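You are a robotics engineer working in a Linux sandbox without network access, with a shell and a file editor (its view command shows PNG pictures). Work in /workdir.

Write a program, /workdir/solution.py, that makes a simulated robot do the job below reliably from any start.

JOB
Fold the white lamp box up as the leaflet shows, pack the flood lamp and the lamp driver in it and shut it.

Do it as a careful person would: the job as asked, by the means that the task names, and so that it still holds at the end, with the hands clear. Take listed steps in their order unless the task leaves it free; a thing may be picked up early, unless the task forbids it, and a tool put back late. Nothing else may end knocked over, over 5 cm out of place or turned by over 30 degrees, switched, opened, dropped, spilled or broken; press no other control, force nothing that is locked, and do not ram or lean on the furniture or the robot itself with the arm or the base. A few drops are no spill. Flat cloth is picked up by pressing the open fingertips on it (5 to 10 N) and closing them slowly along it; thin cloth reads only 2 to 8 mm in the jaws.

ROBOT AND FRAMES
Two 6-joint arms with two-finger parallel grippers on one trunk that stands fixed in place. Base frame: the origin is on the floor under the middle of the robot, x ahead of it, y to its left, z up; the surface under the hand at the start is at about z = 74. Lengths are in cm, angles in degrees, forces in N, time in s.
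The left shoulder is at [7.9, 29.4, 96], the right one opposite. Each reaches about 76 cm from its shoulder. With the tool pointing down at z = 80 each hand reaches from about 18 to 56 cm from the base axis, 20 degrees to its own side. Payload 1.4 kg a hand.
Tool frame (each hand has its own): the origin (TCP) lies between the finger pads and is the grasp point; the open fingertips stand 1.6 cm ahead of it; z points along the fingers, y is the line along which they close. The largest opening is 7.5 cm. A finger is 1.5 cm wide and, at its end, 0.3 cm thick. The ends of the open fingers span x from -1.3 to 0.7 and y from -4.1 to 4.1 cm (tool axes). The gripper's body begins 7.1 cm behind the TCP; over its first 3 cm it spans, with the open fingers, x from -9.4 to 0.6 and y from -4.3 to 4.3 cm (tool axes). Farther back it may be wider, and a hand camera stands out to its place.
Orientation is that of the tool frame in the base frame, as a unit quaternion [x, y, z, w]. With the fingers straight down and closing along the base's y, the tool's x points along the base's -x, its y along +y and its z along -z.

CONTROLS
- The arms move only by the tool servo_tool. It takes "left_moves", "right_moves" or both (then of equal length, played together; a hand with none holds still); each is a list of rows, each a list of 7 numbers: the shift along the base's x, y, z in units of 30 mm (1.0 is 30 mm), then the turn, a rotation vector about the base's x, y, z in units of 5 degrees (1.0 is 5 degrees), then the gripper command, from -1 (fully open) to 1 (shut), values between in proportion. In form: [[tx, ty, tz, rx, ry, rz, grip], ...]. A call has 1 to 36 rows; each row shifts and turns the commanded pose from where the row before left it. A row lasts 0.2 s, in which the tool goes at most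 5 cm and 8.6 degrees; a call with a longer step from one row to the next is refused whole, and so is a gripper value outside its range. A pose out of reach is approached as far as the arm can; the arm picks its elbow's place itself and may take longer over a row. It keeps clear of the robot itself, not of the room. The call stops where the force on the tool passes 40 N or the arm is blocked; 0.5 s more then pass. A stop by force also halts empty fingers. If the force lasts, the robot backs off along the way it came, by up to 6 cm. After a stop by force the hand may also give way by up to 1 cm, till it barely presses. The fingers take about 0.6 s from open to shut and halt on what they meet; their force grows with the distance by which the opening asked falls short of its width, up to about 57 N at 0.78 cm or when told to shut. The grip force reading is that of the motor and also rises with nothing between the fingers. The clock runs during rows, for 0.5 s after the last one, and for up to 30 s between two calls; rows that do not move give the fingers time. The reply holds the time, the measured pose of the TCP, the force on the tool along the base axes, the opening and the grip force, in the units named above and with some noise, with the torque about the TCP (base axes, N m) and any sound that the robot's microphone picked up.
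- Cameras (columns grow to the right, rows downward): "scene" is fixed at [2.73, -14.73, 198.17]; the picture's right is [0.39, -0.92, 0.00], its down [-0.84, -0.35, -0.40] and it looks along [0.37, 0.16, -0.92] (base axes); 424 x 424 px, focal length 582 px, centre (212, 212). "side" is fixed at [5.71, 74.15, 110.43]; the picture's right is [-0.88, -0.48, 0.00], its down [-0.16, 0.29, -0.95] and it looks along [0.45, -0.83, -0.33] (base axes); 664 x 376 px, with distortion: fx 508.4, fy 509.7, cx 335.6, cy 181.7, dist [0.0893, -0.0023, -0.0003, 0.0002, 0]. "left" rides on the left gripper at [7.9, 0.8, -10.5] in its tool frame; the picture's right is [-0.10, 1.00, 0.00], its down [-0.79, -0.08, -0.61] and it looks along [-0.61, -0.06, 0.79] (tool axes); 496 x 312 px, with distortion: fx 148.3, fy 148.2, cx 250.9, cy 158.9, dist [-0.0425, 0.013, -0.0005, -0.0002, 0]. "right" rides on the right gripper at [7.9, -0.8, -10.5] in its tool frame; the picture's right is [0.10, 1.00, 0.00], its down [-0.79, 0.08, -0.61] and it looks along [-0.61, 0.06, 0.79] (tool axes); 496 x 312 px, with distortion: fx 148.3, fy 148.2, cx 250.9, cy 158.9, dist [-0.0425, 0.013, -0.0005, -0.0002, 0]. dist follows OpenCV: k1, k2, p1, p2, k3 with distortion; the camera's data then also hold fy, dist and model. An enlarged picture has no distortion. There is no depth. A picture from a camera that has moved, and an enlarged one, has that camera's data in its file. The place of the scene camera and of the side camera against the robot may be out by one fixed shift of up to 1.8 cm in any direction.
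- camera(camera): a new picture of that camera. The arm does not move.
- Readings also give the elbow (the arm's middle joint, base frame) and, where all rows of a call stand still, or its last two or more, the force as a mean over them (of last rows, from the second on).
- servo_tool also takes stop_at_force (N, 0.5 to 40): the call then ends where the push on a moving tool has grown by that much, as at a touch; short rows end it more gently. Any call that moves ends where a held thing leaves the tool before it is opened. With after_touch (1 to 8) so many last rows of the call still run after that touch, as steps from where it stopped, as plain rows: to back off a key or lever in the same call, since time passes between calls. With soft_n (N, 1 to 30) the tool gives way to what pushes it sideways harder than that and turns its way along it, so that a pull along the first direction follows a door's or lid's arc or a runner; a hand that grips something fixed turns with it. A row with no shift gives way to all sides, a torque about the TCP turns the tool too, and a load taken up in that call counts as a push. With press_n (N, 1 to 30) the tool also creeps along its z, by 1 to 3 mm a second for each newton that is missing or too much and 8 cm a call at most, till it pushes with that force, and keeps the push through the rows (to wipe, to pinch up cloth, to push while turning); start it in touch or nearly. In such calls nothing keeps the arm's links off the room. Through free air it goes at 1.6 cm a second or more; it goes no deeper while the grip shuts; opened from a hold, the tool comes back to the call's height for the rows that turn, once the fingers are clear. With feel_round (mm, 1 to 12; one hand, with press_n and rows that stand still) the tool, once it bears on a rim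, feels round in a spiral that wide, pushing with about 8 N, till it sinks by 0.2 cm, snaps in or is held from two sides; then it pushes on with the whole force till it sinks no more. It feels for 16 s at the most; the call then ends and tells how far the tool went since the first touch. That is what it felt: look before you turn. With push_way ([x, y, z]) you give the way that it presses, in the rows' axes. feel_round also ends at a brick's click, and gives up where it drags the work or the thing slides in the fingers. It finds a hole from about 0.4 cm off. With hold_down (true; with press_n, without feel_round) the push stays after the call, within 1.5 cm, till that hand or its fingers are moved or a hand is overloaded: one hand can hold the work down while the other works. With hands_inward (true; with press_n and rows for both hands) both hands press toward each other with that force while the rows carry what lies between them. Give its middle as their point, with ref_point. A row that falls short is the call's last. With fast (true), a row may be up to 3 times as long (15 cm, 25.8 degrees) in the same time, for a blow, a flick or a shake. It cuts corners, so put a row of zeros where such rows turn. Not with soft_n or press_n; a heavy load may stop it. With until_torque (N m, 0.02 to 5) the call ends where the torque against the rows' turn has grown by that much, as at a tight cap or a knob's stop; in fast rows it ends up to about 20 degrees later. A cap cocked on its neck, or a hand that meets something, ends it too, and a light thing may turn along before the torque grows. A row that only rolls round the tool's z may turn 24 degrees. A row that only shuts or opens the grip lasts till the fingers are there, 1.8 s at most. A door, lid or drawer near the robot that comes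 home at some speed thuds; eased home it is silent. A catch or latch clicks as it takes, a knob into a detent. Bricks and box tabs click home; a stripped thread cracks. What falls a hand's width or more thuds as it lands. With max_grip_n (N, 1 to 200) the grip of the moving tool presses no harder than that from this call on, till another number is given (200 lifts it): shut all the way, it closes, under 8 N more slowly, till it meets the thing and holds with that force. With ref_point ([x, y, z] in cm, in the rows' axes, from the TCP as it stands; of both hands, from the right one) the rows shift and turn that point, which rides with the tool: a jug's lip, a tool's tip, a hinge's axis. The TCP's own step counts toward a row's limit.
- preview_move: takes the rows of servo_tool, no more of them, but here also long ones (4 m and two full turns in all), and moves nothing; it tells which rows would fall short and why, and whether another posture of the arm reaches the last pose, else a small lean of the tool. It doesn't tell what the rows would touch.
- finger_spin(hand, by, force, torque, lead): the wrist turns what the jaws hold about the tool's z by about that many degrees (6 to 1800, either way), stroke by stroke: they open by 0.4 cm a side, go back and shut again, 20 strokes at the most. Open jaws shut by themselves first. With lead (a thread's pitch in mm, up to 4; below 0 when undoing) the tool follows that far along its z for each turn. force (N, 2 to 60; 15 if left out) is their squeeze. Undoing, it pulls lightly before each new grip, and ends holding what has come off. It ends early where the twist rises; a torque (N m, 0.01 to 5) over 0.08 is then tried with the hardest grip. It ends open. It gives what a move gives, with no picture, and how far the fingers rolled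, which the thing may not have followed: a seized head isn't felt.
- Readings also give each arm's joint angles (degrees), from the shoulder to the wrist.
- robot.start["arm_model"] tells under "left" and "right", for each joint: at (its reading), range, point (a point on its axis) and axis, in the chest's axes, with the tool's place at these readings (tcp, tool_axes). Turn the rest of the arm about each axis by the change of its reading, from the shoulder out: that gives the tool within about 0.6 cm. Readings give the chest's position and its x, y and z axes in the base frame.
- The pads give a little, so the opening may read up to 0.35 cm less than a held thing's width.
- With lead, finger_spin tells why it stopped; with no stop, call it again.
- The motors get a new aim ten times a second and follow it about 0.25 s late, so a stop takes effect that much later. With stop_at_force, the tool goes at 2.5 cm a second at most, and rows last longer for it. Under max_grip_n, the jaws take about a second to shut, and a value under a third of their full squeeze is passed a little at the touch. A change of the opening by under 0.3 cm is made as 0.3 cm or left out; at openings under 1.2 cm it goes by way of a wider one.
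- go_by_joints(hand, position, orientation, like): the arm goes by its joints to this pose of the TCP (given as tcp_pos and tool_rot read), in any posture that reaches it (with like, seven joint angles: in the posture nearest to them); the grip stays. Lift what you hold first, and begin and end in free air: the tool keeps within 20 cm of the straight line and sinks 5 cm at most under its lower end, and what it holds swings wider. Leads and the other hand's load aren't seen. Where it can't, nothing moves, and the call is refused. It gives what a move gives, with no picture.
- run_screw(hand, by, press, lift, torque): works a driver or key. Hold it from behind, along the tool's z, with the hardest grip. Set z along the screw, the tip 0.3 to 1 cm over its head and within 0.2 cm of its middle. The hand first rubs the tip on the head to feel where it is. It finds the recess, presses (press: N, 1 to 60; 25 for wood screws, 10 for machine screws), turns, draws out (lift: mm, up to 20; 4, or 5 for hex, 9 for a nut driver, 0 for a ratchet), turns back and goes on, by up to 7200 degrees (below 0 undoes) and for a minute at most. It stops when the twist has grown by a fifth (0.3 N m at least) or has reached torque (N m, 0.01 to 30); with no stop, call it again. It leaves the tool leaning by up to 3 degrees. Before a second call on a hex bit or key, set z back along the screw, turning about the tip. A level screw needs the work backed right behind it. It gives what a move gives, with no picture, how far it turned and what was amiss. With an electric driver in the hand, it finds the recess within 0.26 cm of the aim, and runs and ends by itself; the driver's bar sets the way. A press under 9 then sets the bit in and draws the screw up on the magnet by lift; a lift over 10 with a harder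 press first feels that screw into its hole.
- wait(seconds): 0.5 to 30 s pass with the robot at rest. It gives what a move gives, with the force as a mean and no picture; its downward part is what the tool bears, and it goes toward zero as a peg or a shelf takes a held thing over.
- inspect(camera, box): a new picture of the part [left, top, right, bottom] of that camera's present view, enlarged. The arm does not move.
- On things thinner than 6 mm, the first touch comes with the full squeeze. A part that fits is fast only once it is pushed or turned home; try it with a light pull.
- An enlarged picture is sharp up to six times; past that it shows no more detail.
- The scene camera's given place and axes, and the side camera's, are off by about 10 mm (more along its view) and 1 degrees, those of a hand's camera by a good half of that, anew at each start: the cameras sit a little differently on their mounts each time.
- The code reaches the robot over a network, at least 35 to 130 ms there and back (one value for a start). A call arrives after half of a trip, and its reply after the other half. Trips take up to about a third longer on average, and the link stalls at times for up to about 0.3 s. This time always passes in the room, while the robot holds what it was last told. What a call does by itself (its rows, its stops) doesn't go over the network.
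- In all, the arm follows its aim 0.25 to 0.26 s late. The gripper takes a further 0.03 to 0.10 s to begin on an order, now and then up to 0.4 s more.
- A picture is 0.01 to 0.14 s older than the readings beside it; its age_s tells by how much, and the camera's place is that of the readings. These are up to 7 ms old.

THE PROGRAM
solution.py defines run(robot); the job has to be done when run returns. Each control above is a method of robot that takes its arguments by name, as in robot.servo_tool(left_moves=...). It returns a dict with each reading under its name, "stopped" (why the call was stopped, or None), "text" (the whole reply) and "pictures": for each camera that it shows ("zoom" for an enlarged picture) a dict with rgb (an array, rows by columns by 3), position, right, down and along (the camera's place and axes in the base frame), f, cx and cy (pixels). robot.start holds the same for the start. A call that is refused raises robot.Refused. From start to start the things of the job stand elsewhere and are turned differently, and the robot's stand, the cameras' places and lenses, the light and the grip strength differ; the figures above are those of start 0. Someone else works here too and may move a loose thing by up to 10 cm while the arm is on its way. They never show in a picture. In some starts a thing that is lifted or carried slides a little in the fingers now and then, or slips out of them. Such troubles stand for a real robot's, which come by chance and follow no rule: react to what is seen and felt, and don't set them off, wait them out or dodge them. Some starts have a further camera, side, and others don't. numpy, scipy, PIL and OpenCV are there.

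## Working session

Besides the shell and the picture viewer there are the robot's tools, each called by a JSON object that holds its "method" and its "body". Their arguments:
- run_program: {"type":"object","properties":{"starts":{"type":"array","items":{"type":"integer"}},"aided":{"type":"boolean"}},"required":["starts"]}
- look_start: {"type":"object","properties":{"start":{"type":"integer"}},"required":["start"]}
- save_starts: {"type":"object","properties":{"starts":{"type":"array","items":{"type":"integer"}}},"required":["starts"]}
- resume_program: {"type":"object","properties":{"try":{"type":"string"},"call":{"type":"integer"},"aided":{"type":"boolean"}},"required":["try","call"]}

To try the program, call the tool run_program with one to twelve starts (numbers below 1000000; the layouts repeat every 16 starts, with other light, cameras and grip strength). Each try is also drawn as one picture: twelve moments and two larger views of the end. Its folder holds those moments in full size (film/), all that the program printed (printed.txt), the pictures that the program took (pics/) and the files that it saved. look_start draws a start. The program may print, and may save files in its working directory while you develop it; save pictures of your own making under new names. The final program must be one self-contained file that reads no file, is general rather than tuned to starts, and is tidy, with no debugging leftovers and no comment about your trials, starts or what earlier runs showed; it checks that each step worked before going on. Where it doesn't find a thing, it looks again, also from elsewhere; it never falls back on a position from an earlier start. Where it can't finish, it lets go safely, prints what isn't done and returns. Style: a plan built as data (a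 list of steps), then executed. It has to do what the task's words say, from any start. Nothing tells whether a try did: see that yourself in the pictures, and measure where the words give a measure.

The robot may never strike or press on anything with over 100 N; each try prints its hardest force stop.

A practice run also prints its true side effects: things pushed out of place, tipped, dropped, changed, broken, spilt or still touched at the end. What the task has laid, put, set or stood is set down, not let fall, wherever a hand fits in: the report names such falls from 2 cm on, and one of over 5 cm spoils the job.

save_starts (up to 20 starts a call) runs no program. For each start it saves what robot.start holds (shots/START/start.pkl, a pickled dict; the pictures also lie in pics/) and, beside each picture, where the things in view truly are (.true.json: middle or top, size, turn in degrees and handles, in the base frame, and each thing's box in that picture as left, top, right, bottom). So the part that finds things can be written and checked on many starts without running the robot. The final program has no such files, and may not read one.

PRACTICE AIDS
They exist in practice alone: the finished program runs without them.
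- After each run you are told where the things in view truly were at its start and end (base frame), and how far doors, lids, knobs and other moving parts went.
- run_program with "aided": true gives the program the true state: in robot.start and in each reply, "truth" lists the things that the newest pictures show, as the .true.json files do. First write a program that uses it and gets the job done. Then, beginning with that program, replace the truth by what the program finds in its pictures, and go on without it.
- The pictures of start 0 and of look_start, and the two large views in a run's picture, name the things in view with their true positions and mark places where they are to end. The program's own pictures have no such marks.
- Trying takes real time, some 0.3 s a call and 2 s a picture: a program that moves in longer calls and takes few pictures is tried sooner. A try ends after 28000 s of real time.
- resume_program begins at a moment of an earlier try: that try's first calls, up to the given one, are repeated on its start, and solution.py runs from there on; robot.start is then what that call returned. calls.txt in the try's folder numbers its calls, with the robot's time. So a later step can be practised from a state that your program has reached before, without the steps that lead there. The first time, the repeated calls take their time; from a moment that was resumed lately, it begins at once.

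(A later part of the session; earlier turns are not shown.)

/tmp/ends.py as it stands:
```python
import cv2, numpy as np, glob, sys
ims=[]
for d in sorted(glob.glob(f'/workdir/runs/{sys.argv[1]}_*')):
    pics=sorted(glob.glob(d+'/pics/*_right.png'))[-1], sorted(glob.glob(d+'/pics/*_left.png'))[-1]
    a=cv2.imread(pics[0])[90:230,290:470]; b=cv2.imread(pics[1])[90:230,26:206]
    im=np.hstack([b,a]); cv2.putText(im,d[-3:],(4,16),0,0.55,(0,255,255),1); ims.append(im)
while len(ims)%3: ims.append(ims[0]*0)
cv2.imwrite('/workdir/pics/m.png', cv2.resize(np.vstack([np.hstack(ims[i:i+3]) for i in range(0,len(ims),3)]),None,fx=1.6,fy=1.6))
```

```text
truly, at the end (base frame, cm): white lamp box middle [39.6, 0.4, 74.1], turned -94.0 degrees; flood lamp middle [39.7, 2.8, 75.4], turned 86.0 degrees; white lamp box inside top [40.0, 0.4, 74.2], turned -94.0 degrees; lamp driver middle [38.9, -2.9, 75.1], turned -3.0 degrees; white lamp box left wall top middle [40.1, 8.8, 80.3], turned to 90.9 degrees (shut 90.0, open 0.0); white lamp box left front ear middle [37.2, 8.9, 77.1], turned to 89.5 degrees (shut 90.0, open 0.0); white lamp box left outer wall middle [40.1, 9.0, 77.2], turned to 89.6 degrees (shut 90.0, open 0.0); white lamp box left lid wing middle [40.1, 8.1, 77.8], turned to 90.3 degrees (shut 90.0, open 0.0); white lamp box right wall top middle [39.1, -8.0, 80.3], turned to 89.9 degrees (shut 90.0, open 0.0); white lamp box left inner wall middle [40.1, 8.5, 77.3], turned to 88.4 degrees (shut 90.0, open 0.0); white lamp box right front ear middle [36.2, -7.8, 77.1], turned to 89.5 degrees (shut 90.0, open 0.0); white lamp box left back ear middle [42.9, 8.6, 77.0], turned to 89.5 degrees (shut 90.0, open 0.0); white lamp box right outer wall middle [39.1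, -8.2, 77.2], turned to 89.6 degrees (shut 90.0, open 0.0); white lamp box right lid wing middle [39.1, -7.4, 77.8], turned to 89.1 degrees (shut 90.0, open 0.0); white lamp box right inner wall middle [39.1, -7.7, 77.3], turned to 89.5 degrees (shut 90.0, open 0.0); white lamp box right back ear middle [41.9, -8.1, 77.0], turned to 89.5 degrees (shut 90.0, open 0.0)
truly, parts that move: white lamp box front wall turns from 90 (shut) to 0 (open) degrees: 0 at the start, 0 to 152.4 on the way, 89.3 at the end; white lamp box right front ear turns from 90 (shut) to 0 (open) degrees: -0 at the start, -27.6 to 169.6 on the way, 89.5 at the end; white lamp box left front ear turns from 90 (shut) to 0 (open) degrees: -0 at the start, -27.6 to 167.2 on the way, 89.5 at the end; white lamp box right outer wall turns from 90 (shut) to 0 (open) degrees: -0 at the start, -0 to 90.4 on the way, 89.6 at the end; white lamp box left outer wall turns from 90 (shut) to 0 (open) degrees: -0 at the start, -0 to 90.5 on the way, 89.6 at the end; white lamp box right wall top turns from 90 (shut) to 0 (open) degrees: -0 at the start, -0.2 to 99.5 on the way, 89.9 at the end; white lamp box left wall top turns from 90 (shut) to 0 (open) degrees: -0 at the start, -0.6 to 100.6 on the way, 90.9 at the end; white lamp box back wall turns from 90 (shut) to 0 (open) degrees: -0 at the start, -0 to 153.6 on the way, 91.1 at the end
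The box is folded up, packed and shut.

start 278: the program ran to its end; ended at 624 s after 299 calls; force stops 0; side effects: none; picture: runs/085_start278/film.png
truly, at the start (base frame, cm): white lamp box middle [36.3, -8.8, 74.1], turned -78.0 degrees; flood lamp middle [45.5, 28.2, 75.2], turned -37.0 degrees; white lamp box inside top [36.7, -8.8, 74.2], turned -78.0 degrees; lamp driver middle [42.7, -39.7, 74.9], turned -148.0 degrees; white lamp box right front ear middle [30.6, -20.8, 74.1], turned to -0.0 degrees (shut 90.0, open 0.0); white lamp box right outer wall middle [38.7, -20.3, 74.1], turned to -0.0 degrees (shut 90.0, open 0.0); white lamp box right wall top middle [39.3, -23.6, 74.1], turned to -0.0 degrees (shut 90.0, open 0.0); red plug middle [37.2, 54.6, 74.6], turned -90.0 degrees; white lamp box right inner wall middle [40.0, -26.8, 74.1], turned to -0.0 degrees (shut 90.0, open 0.0); red plug middle [37.2, 59.3, 74.6], turned -90.0 degrees; white lamp box front wall middle [28.3, -10.5, 74.1], turned to 0.0 degrees (shut 90.0, open 0.0); red lead middle [27.9, 56.9, 74.3]; white lamp box right back ear middle [46.3, -17.6, 74.1], turned to 0.0 degrees (shut 90.0, open 0.0); white lamp box back wall middle [44.3, -7.2, 74.1], turned to -0.0 degrees (shut 90.0, open 0.0); white lamp box right lid wing middle [54.3, -15.4, 74.1], turned to 0.0 degrees (shut 90.0, open 0.0); white lamp box left front ear middle [26.3, -0.1, 74.1], turned to -0.0 degrees (shut 90.0, open 0.0)
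truly, at the end (base frame, cm): white lamp box middle [40.1, 0.4, 74.1], turned -92.0 degrees; flood lamp middle [39.5, 2.5, 75.4], turned -4.0 degrees; white lamp box inside top [40.5, 0.4, 74.2], turned -92.0 degrees; lamp driver middle [39.2, -3.2, 75.1], turned 179.0 degrees; white lamp box left wall top middle [40.4, 8.8, 80.3], turned to 92.5 degrees (shut 90.0, open 0.0); white lamp box right wall top middle [39.8, -8.0, 80.3], turned to 89.7 degrees (shut 90.0, open 0.0); white lamp box left front ear middle [37.5, 8.8, 77.1], turned to 89.5 degrees (shut 90.0, open 0.0); white lamp box right front ear middle [36.9, -7.9, 77.1], turned to 89.5 degrees (shut 90.0, open 0.0); white lamp box left outer wall middle [40.4, 9.0, 77.2], turned to 89.6 degrees (shut 90.0, open 0.0); white lamp box left lid wing middle [40.4, 8.1, 77.8], turned to 90.0 degrees (shut 90.0, open 0.0); white lamp box right outer wall middle [39.8, -8.2, 77.2], turned to 89.6 degrees (shut 90.0, open 0.0); white lamp box left inner wall middle [40.4, 8.5, 77.3], turned to 86.8 degrees (shut 90.0, open 0.0); white lamp box right lid wing middle [39.9, -7.4, 77.8], turned to 89.1 degrees (shut 90.0, open 0.0); white lamp box right inner wall middle [39.8, -7.7, 77.3], turned to 89.7 degrees (shut 90.0, open 0.0); white lamp box left back ear middle [43.2, 8.6, 77.0], turned to 89.5 degrees (shut 90.0, open 0.0); white lamp box right back ear middle [42.6, -8.1, 77.0], turned to 89.5 degrees (shut 90.0, open 0.0)
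truly, parts that move: white lamp box right front ear turns from 90 (shut) to 0 (open) degrees: -0 at the start, -27.7 to 172 on the way, 89.5 at the end; white lamp box right outer wall turns from 90 (shut) to 0 (open) degrees: -0 at the start, -0.1 to 90.5 on the way, 89.6 at the end; white lamp box right wall top turns from 90 (shut) to 0 (open) degrees: -0 at the start, -0 to 93.8 on the way, 89.7 at the end; white lamp box right inner wall turns from 90 (shut) to 0 (open) degrees: -0 at the start, -0 to 107.8 on the way, 89.7 at the end; white lamp box front wall turns from 90 (shut) to 0 (open) degrees: 0 at the start, 0 to 153.4 on the way, 89.2 at the end; white lamp box right back ear turns from 90 (shut) to 0 (open) degrees: 0 at the start, -33.3 to 153.8 on the way, 89.5 at the end; white lamp box back wall turns from 90 (shut) to 0 (open) degrees: -0 at the start, -0 to 154.3 on the way, 91.2 at the end; white lamp box right lid wing turns from 90 (shut) to 0 (open) degrees: 0 at the start, -0.3 to 162.7 on the way, 89.1 at the end
The box is folded up, packed and shut.

start 279: the program ran to its end; ended at 758 s after 380 calls; force stops 4, the hardest at 40 N; side effects: none; picture: runs/085_start279/film.png
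truly, at the start (base frame, cm): white lamp box middle [43.9, 7.1, 74.1], turned 126.0 degrees; flood lamp middle [33.9, 31.2, 75.2], turned -24.0 degrees; white lamp box inside top [43.6, 6.9, 74.2], turned 126.0 degrees; lamp driver middle [35.1, -21.2, 74.9], turned -27.0 degrees; white lamp box right wall top middle [35.1, 19.3, 74.1], turned to -0.0 degrees (shut 90.0, open 0.0); white lamp box right outer wall middle [37.1, 16.6, 74.1], turned to -0.0 degrees (shut 90.0, open 0.0); white lamp box right inner wall middle [33.2, 22.0, 74.1], turned to -0.0 degrees (shut 90.0, open 0.0); white lamp box left lid wing middle [36.5, -10.6, 74.1], turned to 0.0 degrees (shut 90.0, open 0.0); white lamp box lid middle [30.7, -2.4, 74.1], turned to -0.0 degrees (shut 90.0, open 0.0); white lamp box tuck flap middle [24.4, -6.9, 74.1], turned to -0.0 degrees (shut 90.0, open 0.0); white lamp box right back ear middle [31.2, 11.0, 74.1], turned to 0.0 degrees (shut 90.0, open 0.0); white lamp box right front ear middle [44.3, 20.4, 74.1], turned to -0.0 degrees (shut 90.0, open 0.0); white lamp box left back ear middle [43.6, -6.1, 74.1], turned to 0.0 degrees (shut 90.0, open 0.0); white lamp box back wall middle [37.3, 2.3, 74.1], turned to -0.0 degrees (shut 90.0, open 0.0); white lamp box front wall middle [50.5, 11.9, 74.1], turned to 0.0 degrees (shut 90.0, open 0.0); white lamp box right lid wing middle [24.8, 5.7, 74.1], turned to 0.0 degrees (shut 90.0, open 0.0)
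truly, at the end (base frame, cm): white lamp box middle [40.9, -1.3, 74.1], turned -91.0 degrees; flood lamp middle [40.1, 0.6, 75.4], turned -3.0 degrees; white lamp box inside top [41.3, -1.3, 74.2], turned -91.0 degrees; lamp driver middle [40.5, -4.7, 75.1], turned 2.0 degrees; white lamp box left wall top middle [41.0, 7.1, 80.3], turned to 90.2 degrees (shut 90.0, open 0.0); white lamp box right wall top middle [40.8, -9.7, 80.3], turned to 87.2 degrees (shut 90.0, open 0.0); white lamp box left front ear middle [38.1, 7.1, 77.1], turned to 89.4 degrees (shut 90.0, open 0.0); white lamp box right front ear middle [37.9, -9.6, 77.1], turned to 89.4 degrees (shut 90.0, open 0.0); white lamp box left outer wall middle [41.0, 7.3, 77.2], turned to 89.6 degrees (shut 90.0, open 0.0); white lamp box left lid wing middle [41.0, 6.4, 77.8], turned to 91.3 degrees (shut 90.0, open 0.0); white lamp box right outer wall middle [40.8, -9.9, 77.2], turned to 89.6 degrees (shut 90.0, open 0.0); white lamp box left inner wall middle [41.0, 6.8, 77.3], turned to 89.1 degrees (shut 90.0, open 0.0); white lamp box right lid wing middle [40.8, -9.0, 77.8], turned to 91.1 degrees (shut 90.0, open 0.0); white lamp box right inner wall middle [40.8, -9.4, 77.3], turned to 92.1 degrees (shut 90.0, open 0.0); white lamp box left back ear middle [43.8, 7.0, 77.0], turned to 89.5 degrees (shut 90.0, open 0.0); white lamp box right back ear middle [43.6, -9.7, 77.0], turned to 89.5 degrees (shut 90.0, open 0.0)
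truly, parts that move: white lamp box right wall top turns from 90 (shut) to 0 (open) degrees: -0 at the start, -0 to 96.4 on the way, 87.2 at the end; white lamp box right outer wall turns from 90 (shut) to 0 (open) degrees: -0 at the start, -0.1 to 90.5 on the way, 89.6 at the end; white lamp box right inner wall turns from 90 (shut) to 0 (open) degrees: -0 at the start, -0 to 107.1 on the way, 92.1 at the end; white lamp box left lid wing turns from 90 (shut) to 0 (open) degrees: 0 at the start, -0.6 to 166 on the way, 91.3 at the end; white lamp box lid turns from 90 (shut) to 0 (open) degrees: -0 at the start, -3.3 to 91.3 on the way, 91.3 at the end; white lamp box tuck flap turns from 90 (shut) to 0 (open) degrees: -0 at the start, -0.7 to 125.4 on the way, 88.3 at the end; white lamp box right back ear turns from 90 (shut) to 0 (open) degrees: 0 at the start, -27.5 to 154 on the way, 89.5 at the end; white lamp box right front ear turns from 90 (shut) to 0 (open) degrees: -0 at the start, -31.2 to 172 on the way, 89.4 at the end
The box is folded up, packed and shut.

start 280: the program ran to its end; ended at 636 s after 309 calls; force stops 0; side effects: none; picture: runs/085_start280/film.png
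truly, at the start (base frame, cm): white lamp box middle [33.7, -17.4, 74.1], turned 57.0 degrees; flood lamp middle [47.3, 19.3, 75.2], turned -116.0 degrees; white lamp box inside top [33.3, -17.2, 74.2], turned 57.0 degrees; lamp driver middle [44.1, -36.4, 74.9], turned 110.0 degrees; white lamp box left front ear middle [34.5, -30.6, 74.1], turned to -0.0 degrees (shut 90.0, open 0.0); white lamp box left outer wall middle [27.2, -27.2, 74.1], turned to -0.0 degrees (shut 90.0, open 0.0); white lamp box left wall top middle [25.4, -29.9, 74.1], turned to -0.0 degrees (shut 90.0, open 0.0); red plug middle [37.2, 49.6, 74.6], turned -90.0 degrees; white lamp box front wall middle [40.5, -21.9, 74.1], turned to 0.0 degrees (shut 90.0, open 0.0); white lamp box left inner wall middle [23.6, -32.7, 74.1], turned to -0.0 degrees (shut 90.0, open 0.0); red lead middle [27.9, 51.9, 74.3]; red plug middle [37.2, 54.3, 74.6], turned -90.0 degrees; white lamp box left back ear middle [21.1, -21.8, 74.1], turned to 0.0 degrees (shut 90.0, open 0.0); white lamp box back wall middle [26.8, -12.9, 74.1], turned to -0.0 degrees (shut 90.0, open 0.0); white lamp box right front ear middle [46.2, -13.0, 74.1], turned to -0.0 degrees (shut 90.0, open 0.0); white lamp box right outer wall middle [40.1, -7.6, 74.1], turned to -0.0 degrees (shut 90.0, open 0.0)
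truly, at the end (base frame, cm): white lamp box middle [38.0, 0.8, 74.1], turned -91.0 degrees; flood lamp middle [37.6, 2.7, 75.4], turned -94.0 degrees; white lamp box inside top [38.4, 0.8, 74.2], turned -91.0 degrees; lamp driver middle [38.0, -3.1, 75.1], turned 179.0 degrees; white lamp box left wall top middle [38.2, 9.2, 80.3], turned to 93.0 degrees (shut 90.0, open 0.0); white lamp box right wall top middle [37.8, -7.6, 80.3], turned to 93.7 degrees (shut 90.0, open 0.0); white lamp box left front ear middle [35.3, 9.2, 77.1], turned to 89.5 degrees (shut 90.0, open 0.0); white lamp box left outer wall middle [38.2, 9.4, 77.2], turned to 89.6 degrees (shut 90.0, open 0.0); white lamp box left lid wing middle [38.2, 8.5, 77.8], turned to 89.7 degrees (shut 90.0, open 0.0); white lamp box left inner wall middle [38.2, 8.9, 77.3], turned to 86.3 degrees (shut 90.0, open 0.0); white lamp box right front ear middle [34.9, -7.5, 77.1], turned to 89.5 degrees (shut 90.0, open 0.0); white lamp box right outer wall middle [37.8, -7.8, 77.2], turned to 89.6 degrees (shut 90.0, open 0.0); white lamp box right lid wing middle [37.9, -7.0, 77.8], turned to 89.5 degrees (shut 90.0, open 0.0); white lamp box right inner wall middle [37.8, -7.3, 77.2], turned to 85.6 degrees (shut 90.0, open 0.0); white lamp box left back ear middle [41.0, 9.1, 77.0], turned to 89.5 degrees (shut 90.0, open 0.0); white lamp box right back ear middle [40.6, -7.6, 77.0], turned to 89.5 degrees (shut 90.0, open 0.0)
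truly, parts that move: white lamp box left front ear turns from 90 (shut) to 0 (open) degrees: -0 at the start, -27.5 to 172 on the way, 89.5 at the end; white lamp box left outer wall turns from 90 (shut) to 0 (open) degrees: -0 at the start, -0 to 90.5 on the way, 89.6 at the end; white lamp box left wall top turns from 90 (shut) to 0 (open) degrees: -0 at the start, -0.5 to 100.7 on the way, 93 at the end; white lamp box front wall turns from 90 (shut) to 0 (open) degrees: 0 at the start, 0 to 153.1 on the way, 89.3 at the end; white lamp box left inner wall turns from 90 (shut) to 0 (open) degrees: -0 at the start, -0.1 to 110.8 on the way, 86.3 at the end; white lamp box left back ear turns from 90 (shut) to 0 (open) degrees: 0 at the start, -31.4 to 166.7 on the way, 89.5 at the end; white lamp box back wall turns from 90 (shut) to 0 (open) degrees: -0 at the start, -0 to 153.8 on the way, 91.1 at the end; white lamp box right front ear turns from 90 (shut) to 0 (open) degrees: -0 at the start, -27.5 to 169 on the way, 89.5 at the end
The box is folded up, packed and shut.

start 281: the program ran to its end; ended at 654 s after 314 calls; force stops 1, the hardest at 40 N; side effects: none; picture: runs/085_start281/film.png
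truly, at the start (base frame, cm): white lamp box middle [35.3, -16.3, 74.1], turned -21.0 degrees; flood lamp middle [30.5, 33.3, 75.2], turned 168.0 degrees; white lamp box inside top [35.4, -15.9, 74.2], turned -21.0 degrees; lamp driver middle [45.9, -33.2, 74.9], turned 118.0 degrees; red plug middle [37.2, 59.6, 74.6], turned -90.0 degrees; white lamp box front wall middle [32.3, -23.9, 74.1], turned to 0.0 degrees (shut 90.0, open 0.0); red plug middle [37.2, 64.3, 74.6], turned -90.0 degrees; red lead middle [27.9, 61.9, 74.3]; white lamp box left front ear middle [22.5, -19.9, 74.1], turned to -0.0 degrees (shut 90.0, open 0.0); white lamp box right front ear middle [42.2, -27.6, 74.1], turned to -0.0 degrees (shut 90.0, open 0.0); white lamp box left outer wall middle [24.4, -12.0, 74.1], turned to -0.0 degrees (shut 90.0, open 0.0); white lamp box right outer wall middle [46.2, -20.6, 74.1], turned to -0.0 degrees (shut 90.0, open 0.0); white lamp box back wall middle [38.3, -8.6, 74.1], turned to -0.0 degrees (shut 90.0, open 0.0); white lamp box left wall top middle [21.3, -10.8, 74.1], turned to -0.0 degrees (shut 90.0, open 0.0); white lamp box right wall top middle [49.3, -21.8, 74.1], turned to -0.0 degrees (shut 90.0, open 0.0); white lamp box left back ear middle [28.4, -4.9, 74.1], turned to 0.0 degrees (shut 90.0, open 0.0)
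truly, at the end (base frame, cm): white lamp box middle [39.6, 0.6, 74.1], turned -95.0 degrees; flood lamp middle [39.6, 2.6, 75.4], turned 85.0 degrees; white lamp box inside top [40.0, 0.6, 74.2], turned -95.0 degrees; lamp driver middle [38.5, -2.9, 75.1], turned 175.0 degrees; white lamp box right wall top middle [38.9, -7.7, 80.3], turned to 94.1 degrees (shut 90.0, open 0.0); white lamp box left wall top middle [40.4, 9.0, 80.3], turned to 94.2 degrees (shut 90.0, open 0.0); white lamp box left front ear middle [37.5, 9.2, 77.1], turned to 89.5 degrees (shut 90.0, open 0.0); white lamp box right front ear middle [36.0, -7.5, 77.1], turned to 89.5 degrees (shut 90.0, open 0.0); white lamp box right outer wall middle [38.8, -8.0, 77.2], turned to 89.6 degrees (shut 90.0, open 0.0); white lamp box right lid wing middle [38.9, -7.1, 77.8], turned to 89.1 degrees (shut 90.0, open 0.0); white lamp box right inner wall middle [38.9, -7.4, 77.2], turned to 85.2 degrees (shut 90.0, open 0.0); white lamp box left outer wall middle [40.4, 9.2, 77.2], turned to 89.6 degrees (shut 90.0, open 0.0); white lamp box left lid wing middle [40.3, 8.3, 77.8], turned to 89.8 degrees (shut 90.0, open 0.0); white lamp box left inner wall middle [40.3, 8.7, 77.2], turned to 85.2 degrees (shut 90.0, open 0.0); white lamp box right back ear middle [41.6, -8.0, 77.0], turned to 89.5 degrees (shut 90.0, open 0.0); white lamp box left back ear middle [43.2, 8.7, 77.0], turned to 89.5 degrees (shut 90.0, open 0.0)
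truly, parts that move: white lamp box front wall turns from 90 (shut) to 0 (open) degrees: 0 at the start, 0 to 153.3 on the way, 89.2 at the end; white lamp box left front ear turns from 90 (shut) to 0 (open) degrees: -0 at the start, -27.8 to 172 on the way, 89.5 at the end; white lamp box right front ear turns from 90 (shut) to 0 (open) degrees: -0 at the start, -27.8 to 169.8 on the way, 89.5 at the end; white lamp box left outer wall turns from 90 (shut) to 0 (open) degrees: -0 at the start, -0 to 90.5 on the way, 89.6 at the end; white lamp box right outer wall turns from 90 (shut) to 0 (open) degrees: -0 at the start, -0.1 to 90.6 on the way, 89.6 at the end; white lamp box back wall turns from 90 (shut) to 0 (open) degrees: -0 at the start, -0 to 153.7 on the way, 91.2 at the end; white lamp box left wall top turns from 90 (shut) to 0 (open) degrees: -0 at the start, -0.2 to 98.5 on the way, 94.2 at the end; white lamp box right wall top turns from 90 (shut) to 0 (open) degrees: -0 at the start, -0.1 to 96.4 on the way, 94.1 at the end
The box is folded up, packed and shut.

start 282: the program ran to its end; ended at 683 s after 320 calls; force stops 0; side effects: none; picture: runs/085_start282/film.png
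truly, at the start (base frame, cm): white lamp box middle [24.9, -7.2, 74.1], turned -111.0 degrees; flood lamp middle [37.7, 33.8, 75.2], turned 85.0 degrees; white lamp box inside top [25.3, -7.3, 74.2], turned -111.0 degrees; lamp driver middle [44.5, -26.8, 74.9], turned 81.0 degrees; white lamp box right lid wing middle [36.5, -22.5, 74.1], turned to 0.0 degrees (shut 90.0, open 0.0); white lamp box right back ear middle [28.5, -20.0, 74.1], turned to 0.0 degrees (shut 90.0, open 0.0); white lamp box lid middle [40.1, -13.1, 74.1], turned to -0.0 degrees (shut 90.0, open 0.0); white lamp box left wall top middle [30.3, 6.8, 74.1], turned to -0.0 degrees (shut 90.0, open 0.0); white lamp box back wall middle [32.5, -10.2, 74.1], turned to -0.0 degrees (shut 90.0, open 0.0); white lamp box left inner wall middle [31.5, 9.9, 74.1], turned to -0.0 degrees (shut 90.0, open 0.0); white lamp box left front ear middle [21.2, 5.6, 74.1], turned to -0.0 degrees (shut 90.0, open 0.0); white lamp box left outer wall middle [29.1, 3.7, 74.1], turned to -0.0 degrees (shut 90.0, open 0.0); white lamp box right outer wall middle [20.6, -18.1, 74.1], turned to -0.0 degrees (shut 90.0, open 0.0); white lamp box right wall top middle [19.4, -21.2, 74.1], turned to -0.0 degrees (shut 90.0, open 0.0); white lamp box right inner wall middle [18.2, -24.2, 74.1], turned to -0.0 degrees (shut 90.0, open 0.0); white lamp box tuck flap middle [47.3, -15.9, 74.1], turned to -0.0 degrees (shut 90.0, open 0.0)
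truly, at the end (base frame, cm): white lamp box middle [40.4, -0.3, 74.1], turned -88.0 degrees; flood lamp middle [40.4, 2.1, 75.4], turned 91.0 degrees; white lamp box inside top [40.8, -0.3, 74.2], turned -88.0 degrees; lamp driver middle [40.3, -3.9, 75.1], turned 3.0 degrees; white lamp box right wall top middle [40.7, -8.6, 80.3], turned to 93.7 degrees (shut 90.0, open 0.0); white lamp box left wall top middle [40.0, 8.1, 80.3], turned to 92.2 degrees (shut 90.0, open 0.0); white lamp box right front ear middle [37.8, -8.7, 77.1], turned to 89.5 degrees (shut 90.0, open 0.0); white lamp box right outer wall middle [40.8, -8.9, 77.2], turned to 89.6 degrees (shut 90.0, open 0.0); white lamp box right lid wing middle [40.7, -8.0, 77.8], turned to 89.8 degrees (shut 90.0, open 0.0); white lamp box left front ear middle [37.2, 8.0, 77.1], turned to 89.5 degrees (shut 90.0, open 0.0); white lamp box right inner wall middle [40.7, -8.4, 77.2], turned to 85.6 degrees (shut 90.0, open 0.0); white lamp box left outer wall middle [40.0, 8.3, 77.2], turned to 89.6 degrees (shut 90.0, open 0.0); white lamp box left lid wing middle [40.1, 7.5, 77.8], turned to 90.4 degrees (shut 90.0, open 0.0); white lamp box left inner wall middle [40.1, 7.8, 77.3], turned to 87.2 degrees (shut 90.0, open 0.0); white lamp box right back ear middle [43.6, -8.5, 77.0], turned to 89.5 degrees (shut 90.0, open 0.0); white lamp box left back ear middle [42.9, 8.2, 77.0], turned to 89.5 degrees (shut 90.0, open 0.0)
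truly, parts that move: white lamp box right lid wing turns from 90 (shut) to 0 (open) degrees: 0 at the start, -1.5 to 163.7 on the way, 89.8 at the end; white lamp box right back ear turns from 90 (shut) to 0 (open) degrees: 0 at the start, -25.6 to 151.4 on the way, 89.5 at the end; white lamp box lid turns from 90 (shut) to 0 (open) degrees: -0 at the start, -2 to 91.3 on the way, 91.3 at the end; white lamp box left wall top turns from 90 (shut) to 0 (open) degrees: -0 at the start, -0 to 93.6 on the way, 92.2 at the end; white lamp box back wall turns from 90 (shut) to 0 (open) degrees: -0 at the start, -0.2 to 151.4 on the way, 91.1 at the end; white lamp box left inner wall turns from 90 (shut) to 0 (open) degrees: -0 at the start, -0 to 106.2 on the way, 87.2 at the end; white lamp box left front ear turns from 90 (shut) to 0 (open) degrees: -0 at the start, -22.1 to 166.4 on the way, 89.5 at the end; white lamp box left outer wall turns from 90 (shut) to 0 (open) degrees: -0 at the start, -0 to 90.4 on the way, 89.6 at the end
The box is folded up, packed and shut.

start 283: the program ran to its end; ended at 641 s after 318 calls; force stops 0; side effects: none; picture: runs/085_start283/film.png
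truly, at the start (base frame, cm): white lamp box middle [35.3, 7.7, 74.1], turned -58.0 degrees; flood lamp middle [22.6, 35.9, 75.2], turned 154.0 degrees; white lamp box inside top [35.6, 7.9, 74.2], turned -58.0 degrees; lamp driver middle [29.8, -20.9, 74.9], turned -42.0 degrees; white lamp box right front ear middle [34.2, -5.6, 74.1], turned to -0.0 degrees (shut 90.0, open 0.0); white lamp box left back ear middle [36.4, 20.9, 74.1], turned to 0.0 degrees (shut 90.0, open 0.0); white lamp box left wall top middle [27.2, 20.3, 74.1], turned to -0.0 degrees (shut 90.0, open 0.0); white lamp box left lid wing middle [43.7, 24.9, 74.1], turned to 0.0 degrees (shut 90.0, open 0.0); white lamp box left inner wall middle [25.5, 23.1, 74.1], turned to -0.0 degrees (shut 90.0, open 0.0); white lamp box left outer wall middle [29.0, 17.5, 74.1], turned to -0.0 degrees (shut 90.0, open 0.0); white lamp box right outer wall middle [41.6, -2.2, 74.1], turned to -0.0 degrees (shut 90.0, open 0.0); white lamp box right wall top middle [43.4, -5.0, 74.1], turned to -0.0 degrees (shut 90.0, open 0.0); white lamp box front wall middle [28.4, 3.3, 74.1], turned to 0.0 degrees (shut 90.0, open 0.0); white lamp box right inner wall middle [45.1, -7.8, 74.1], turned to -0.0 degrees (shut 90.0, open 0.0); white lamp box back wall middle [42.2, 12.1, 74.1], turned to -0.0 degrees (shut 90.0, open 0.0); white lamp box lid middle [49.0, 16.4, 74.1], turned to -0.0 degrees (shut 90.0, open 0.0)
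truly, at the end (base frame, cm): white lamp box middle [39.8, 0.1, 74.1], turned -94.0 degrees; flood lamp middle [39.5, 2.9, 75.4], turned 174.0 degrees; white lamp box inside top [40.2, 0.1, 74.2], turned -94.0 degrees; lamp driver middle [39.5, -3.5, 75.1], turned -3.0 degrees; white lamp box left wall top middle [40.4, 8.5, 80.3], turned to 90.4 degrees (shut 90.0, open 0.0); white lamp box right wall top middle [39.3, -8.3, 80.3], turned to 91.9 degrees (shut 90.0, open 0.0); white lamp box left front ear middle [37.5, 8.6, 77.1], turned to 89.5 degrees (shut 90.0, open 0.0); white lamp box left outer wall middle [40.4, 8.7, 77.2], turned to 89.6 degrees (shut 90.0, open 0.0); white lamp box left lid wing middle [40.3, 7.8, 77.8], turned to 90.0 degrees (shut 90.0, open 0.0); white lamp box left inner wall middle [40.4, 8.2, 77.3], turned to 88.9 degrees (shut 90.0, open 0.0); white lamp box right front ear middle [36.4, -8.1, 77.1], turned to 89.5 degrees (shut 90.0, open 0.0); white lamp box right outer wall middle [39.3, -8.5, 77.2], turned to 89.6 degrees (shut 90.0, open 0.0); white lamp box right lid wing middle [39.3, -7.7, 77.8], turned to 89.1 degrees (shut 90.0, open 0.0); white lamp box right inner wall middle [39.3, -8.0, 77.3], turned to 87.4 degrees (shut 90.0, open 0.0); white lamp box left back ear middle [43.2, 8.3, 77.0], turned to 89.5 degrees (shut 90.0, open 0.0); white lamp box right back ear middle [42.1, -8.4, 77.0], turned to 89.5 degrees (shut 90.0, open 0.0)
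truly, parts that move: white lamp box right front ear turns from 90 (shut) to 0 (open) degrees: -0 at the start, -14.7 to 162 on the way, 89.5 at the end; white lamp box left back ear turns from 90 (shut) to 0 (open) degrees: 0 at the start, -30.4 to 172 on the way, 89.5 at the end; white lamp box left wall top turns from 90 (shut) to 0 (open) degrees: -0 at the start, -0 to 91.7 on the way, 90.4 at the end; white lamp box left lid wing turns from 90 (shut) to 0 (open) degrees: 0 at the start, 0 to 165.3 on the way, 90 at the end; white lamp box left inner wall turns from 90 (shut) to 0 (open) degrees: -0 at the start, -0 to 104.7 on the way, 88.9 at the end; white lamp box left outer wall turns from 90 (shut) to 0 (open) degrees: -0 at the start, -0 to 90.5 on the way, 89.6 at the end; white lamp box right outer wall turns from 90 (shut) to 0 (open) degrees: -0 at the start, -0.1 to 90.4 on the way, 89.6 at the end; white lamp box right wall top turns from 90 (shut) to 0 (open) degrees: -0 at the start, -0.1 to 100.2 on the way, 91.9 at the end
The box is folded up, packed and shut.
```

```bash
cd /workdir; python /tmp/ends.py 085; md5sum solution.py runs/085_start272/solution.py runs/084_start260/solution.py; cat runs/08[45]_*/printed.txt | sort | uniq -c; grep -n "^import\|^from" solution.py; grep -n -i "start[0-9 ]\|trial\|earlier run\|practice\|debug" solution.py | head
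```

```text
aaca51cf2c631bf972d47504219a31c0  solution.py
aaca51cf2c631bf972d47504219a31c0  runs/085_start272/solution.py
aaca51cf2c631bf972d47504219a31c0  runs/084_start260/solution.py
     24 The box is folded up, packed and shut.
7:import re
8:from contextlib import suppress
9:from copy import copy
10:from functools import partial
11:from itertools import permutations
12:from typing import Callable, NamedTuple
14:import cv2
15:import numpy as np
16:from scipy.optimize import least_squares
17:from scipy.spatial.transform import Rotation
856:        middle = np.r_[np.where(np.abs(start - self.expected) < 2 * self.spread, self.expected, start), np.zeros(6 * len(self.pictures))]
897:            self.state = start + yaw * np.eye(len(start))[2]
1506:    start = min(job.angles[name], 90)
1523:    start = job.angles['front'] - 22
1537:    start = job.angles['back'] - 22
```

View /workdir/runs/085_start279/film.png

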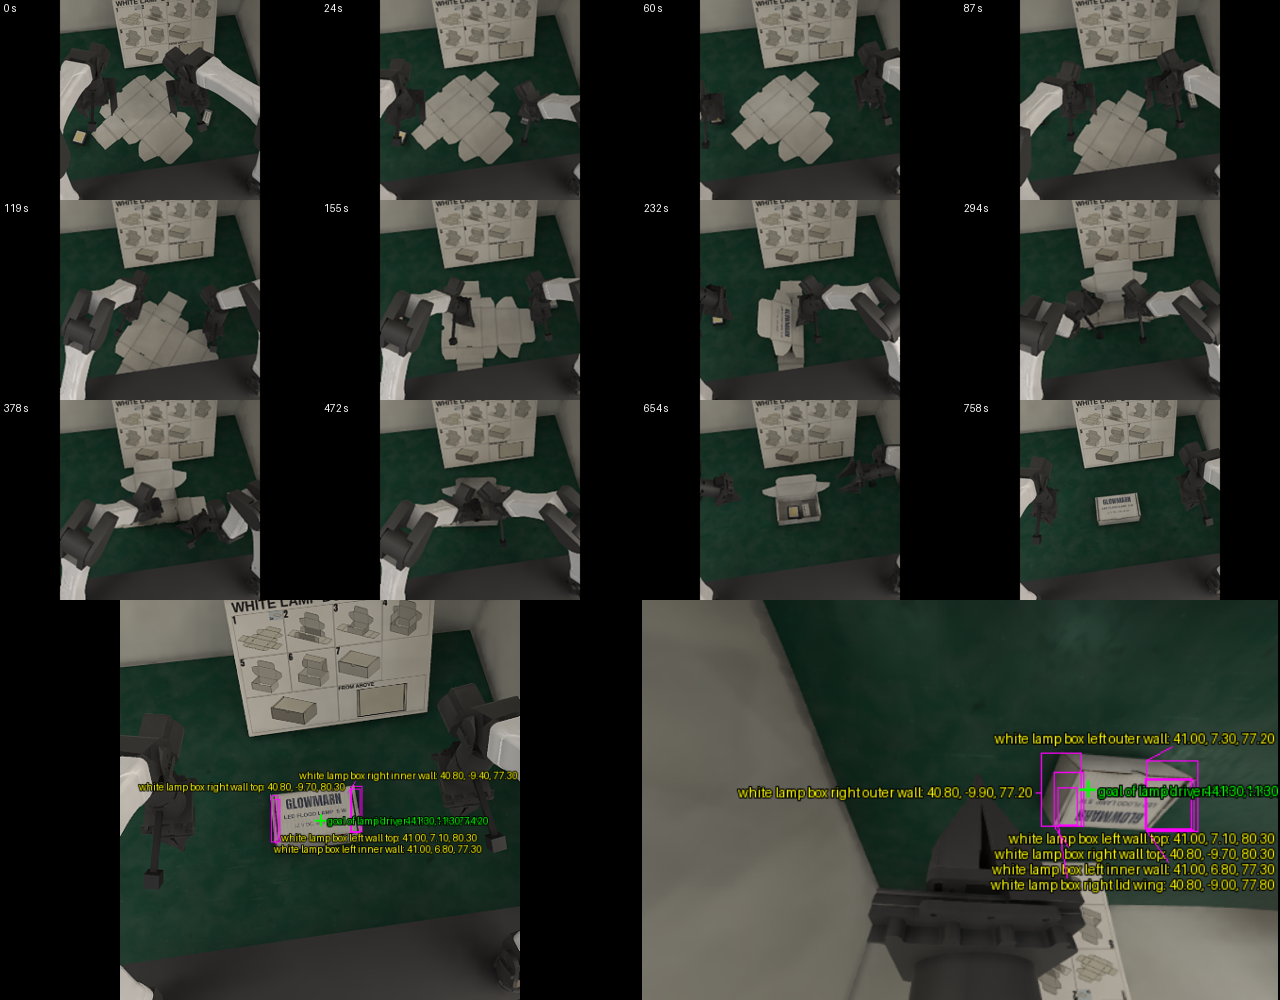

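View /workdir/pics/m.png

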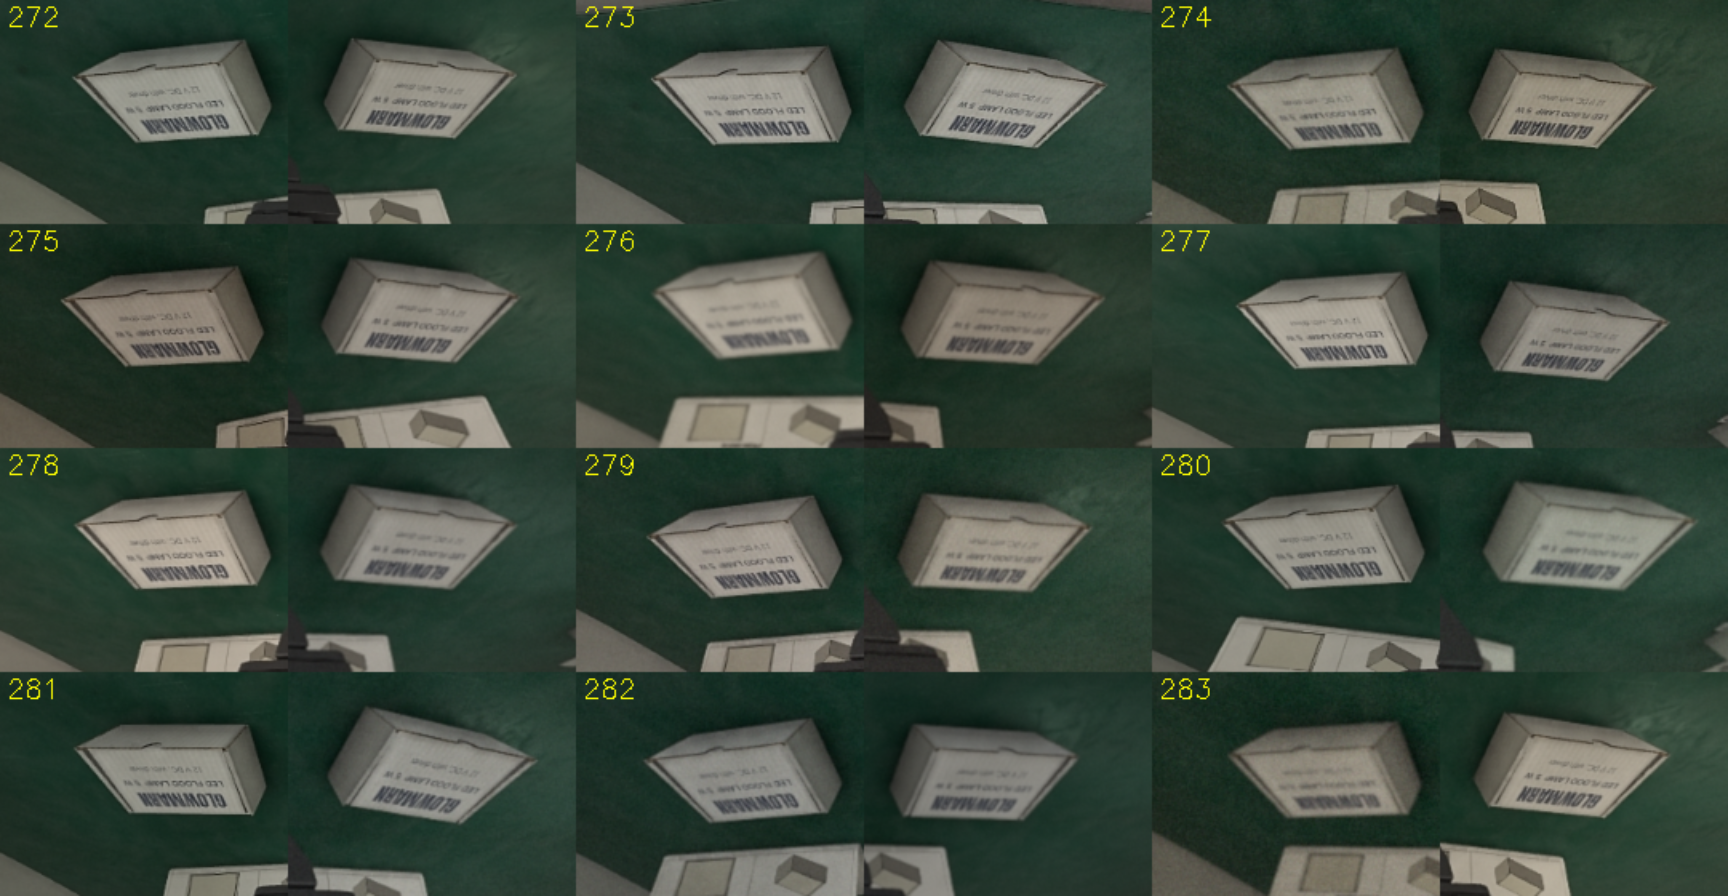

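```bash
cd /workdir; sed -n 1,30p solution.py; grep -n "inspect" runs/08[45]_*/calls.txt | awk -F: '{print $1}' | sort | uniq -c
```

```text
"""Fold a roll-end mailer box, pack the flood lamp and the lamp driver in it and shut it.

Lengths are in cm and angles in degrees. The box frame has its origin under the middle of the box's
floor, x toward the lid, y toward the left side wall and z up. Hand poses are written for the left
hand and are mirrored for the right one.
"""
import re
from contextlib import suppress
from copy import copy
from functools import partial
from itertools import permutations
from typing import Callable, NamedTuple

import cv2
import numpy as np
from scipy.optimize import least_squares
from scipy.spatial.transform import Rotation

TABLE = 74.0
LEFT, RIGHT = 1, -1
NAME = {LEFT: 'left', RIGHT: 'right'}
DOWN = np.diag([-1.0, 1.0, -1.0])
TIP = np.array([0.05, 0.0, 1.6])
WIDEST = 7.5


class Trouble(Exception):
    """A step cannot be done."""


      3 runs/084_start260/calls.txt
      3 runs/084_start261/calls.txt
      3 runs/084_start262/calls.txt
      4 runs/084_start263/calls.txt
      5 runs/084_start264/calls.txt
      3 runs/084_start265/calls.txt
      3 runs/084_start266/calls.txt
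      4 runs/084_start267/calls.txt
      4 runs/084_start268/calls.txt
      4 runs/084_start269/calls.txt
      4 runs/084_start270/calls.txt
      5 runs/084_start271/calls.txt
      6 runs/085_start272/calls.txt
      3 runs/085_start273/calls.txt
      3 runs/085_start274/calls.txt
      3 runs/085_start275/calls.txt
      3 runs/085_start276/calls.txt
      5 runs/085_start277/calls.txt
      3 runs/085_start278/calls.txt
      5 runs/085_start279/calls.txt
      3 runs/085_start280/calls.txt
      3 runs/085_start281/calls.txt
      3 runs/085_start282/calls.txt
      4 runs/085_start283/calls.txt
```

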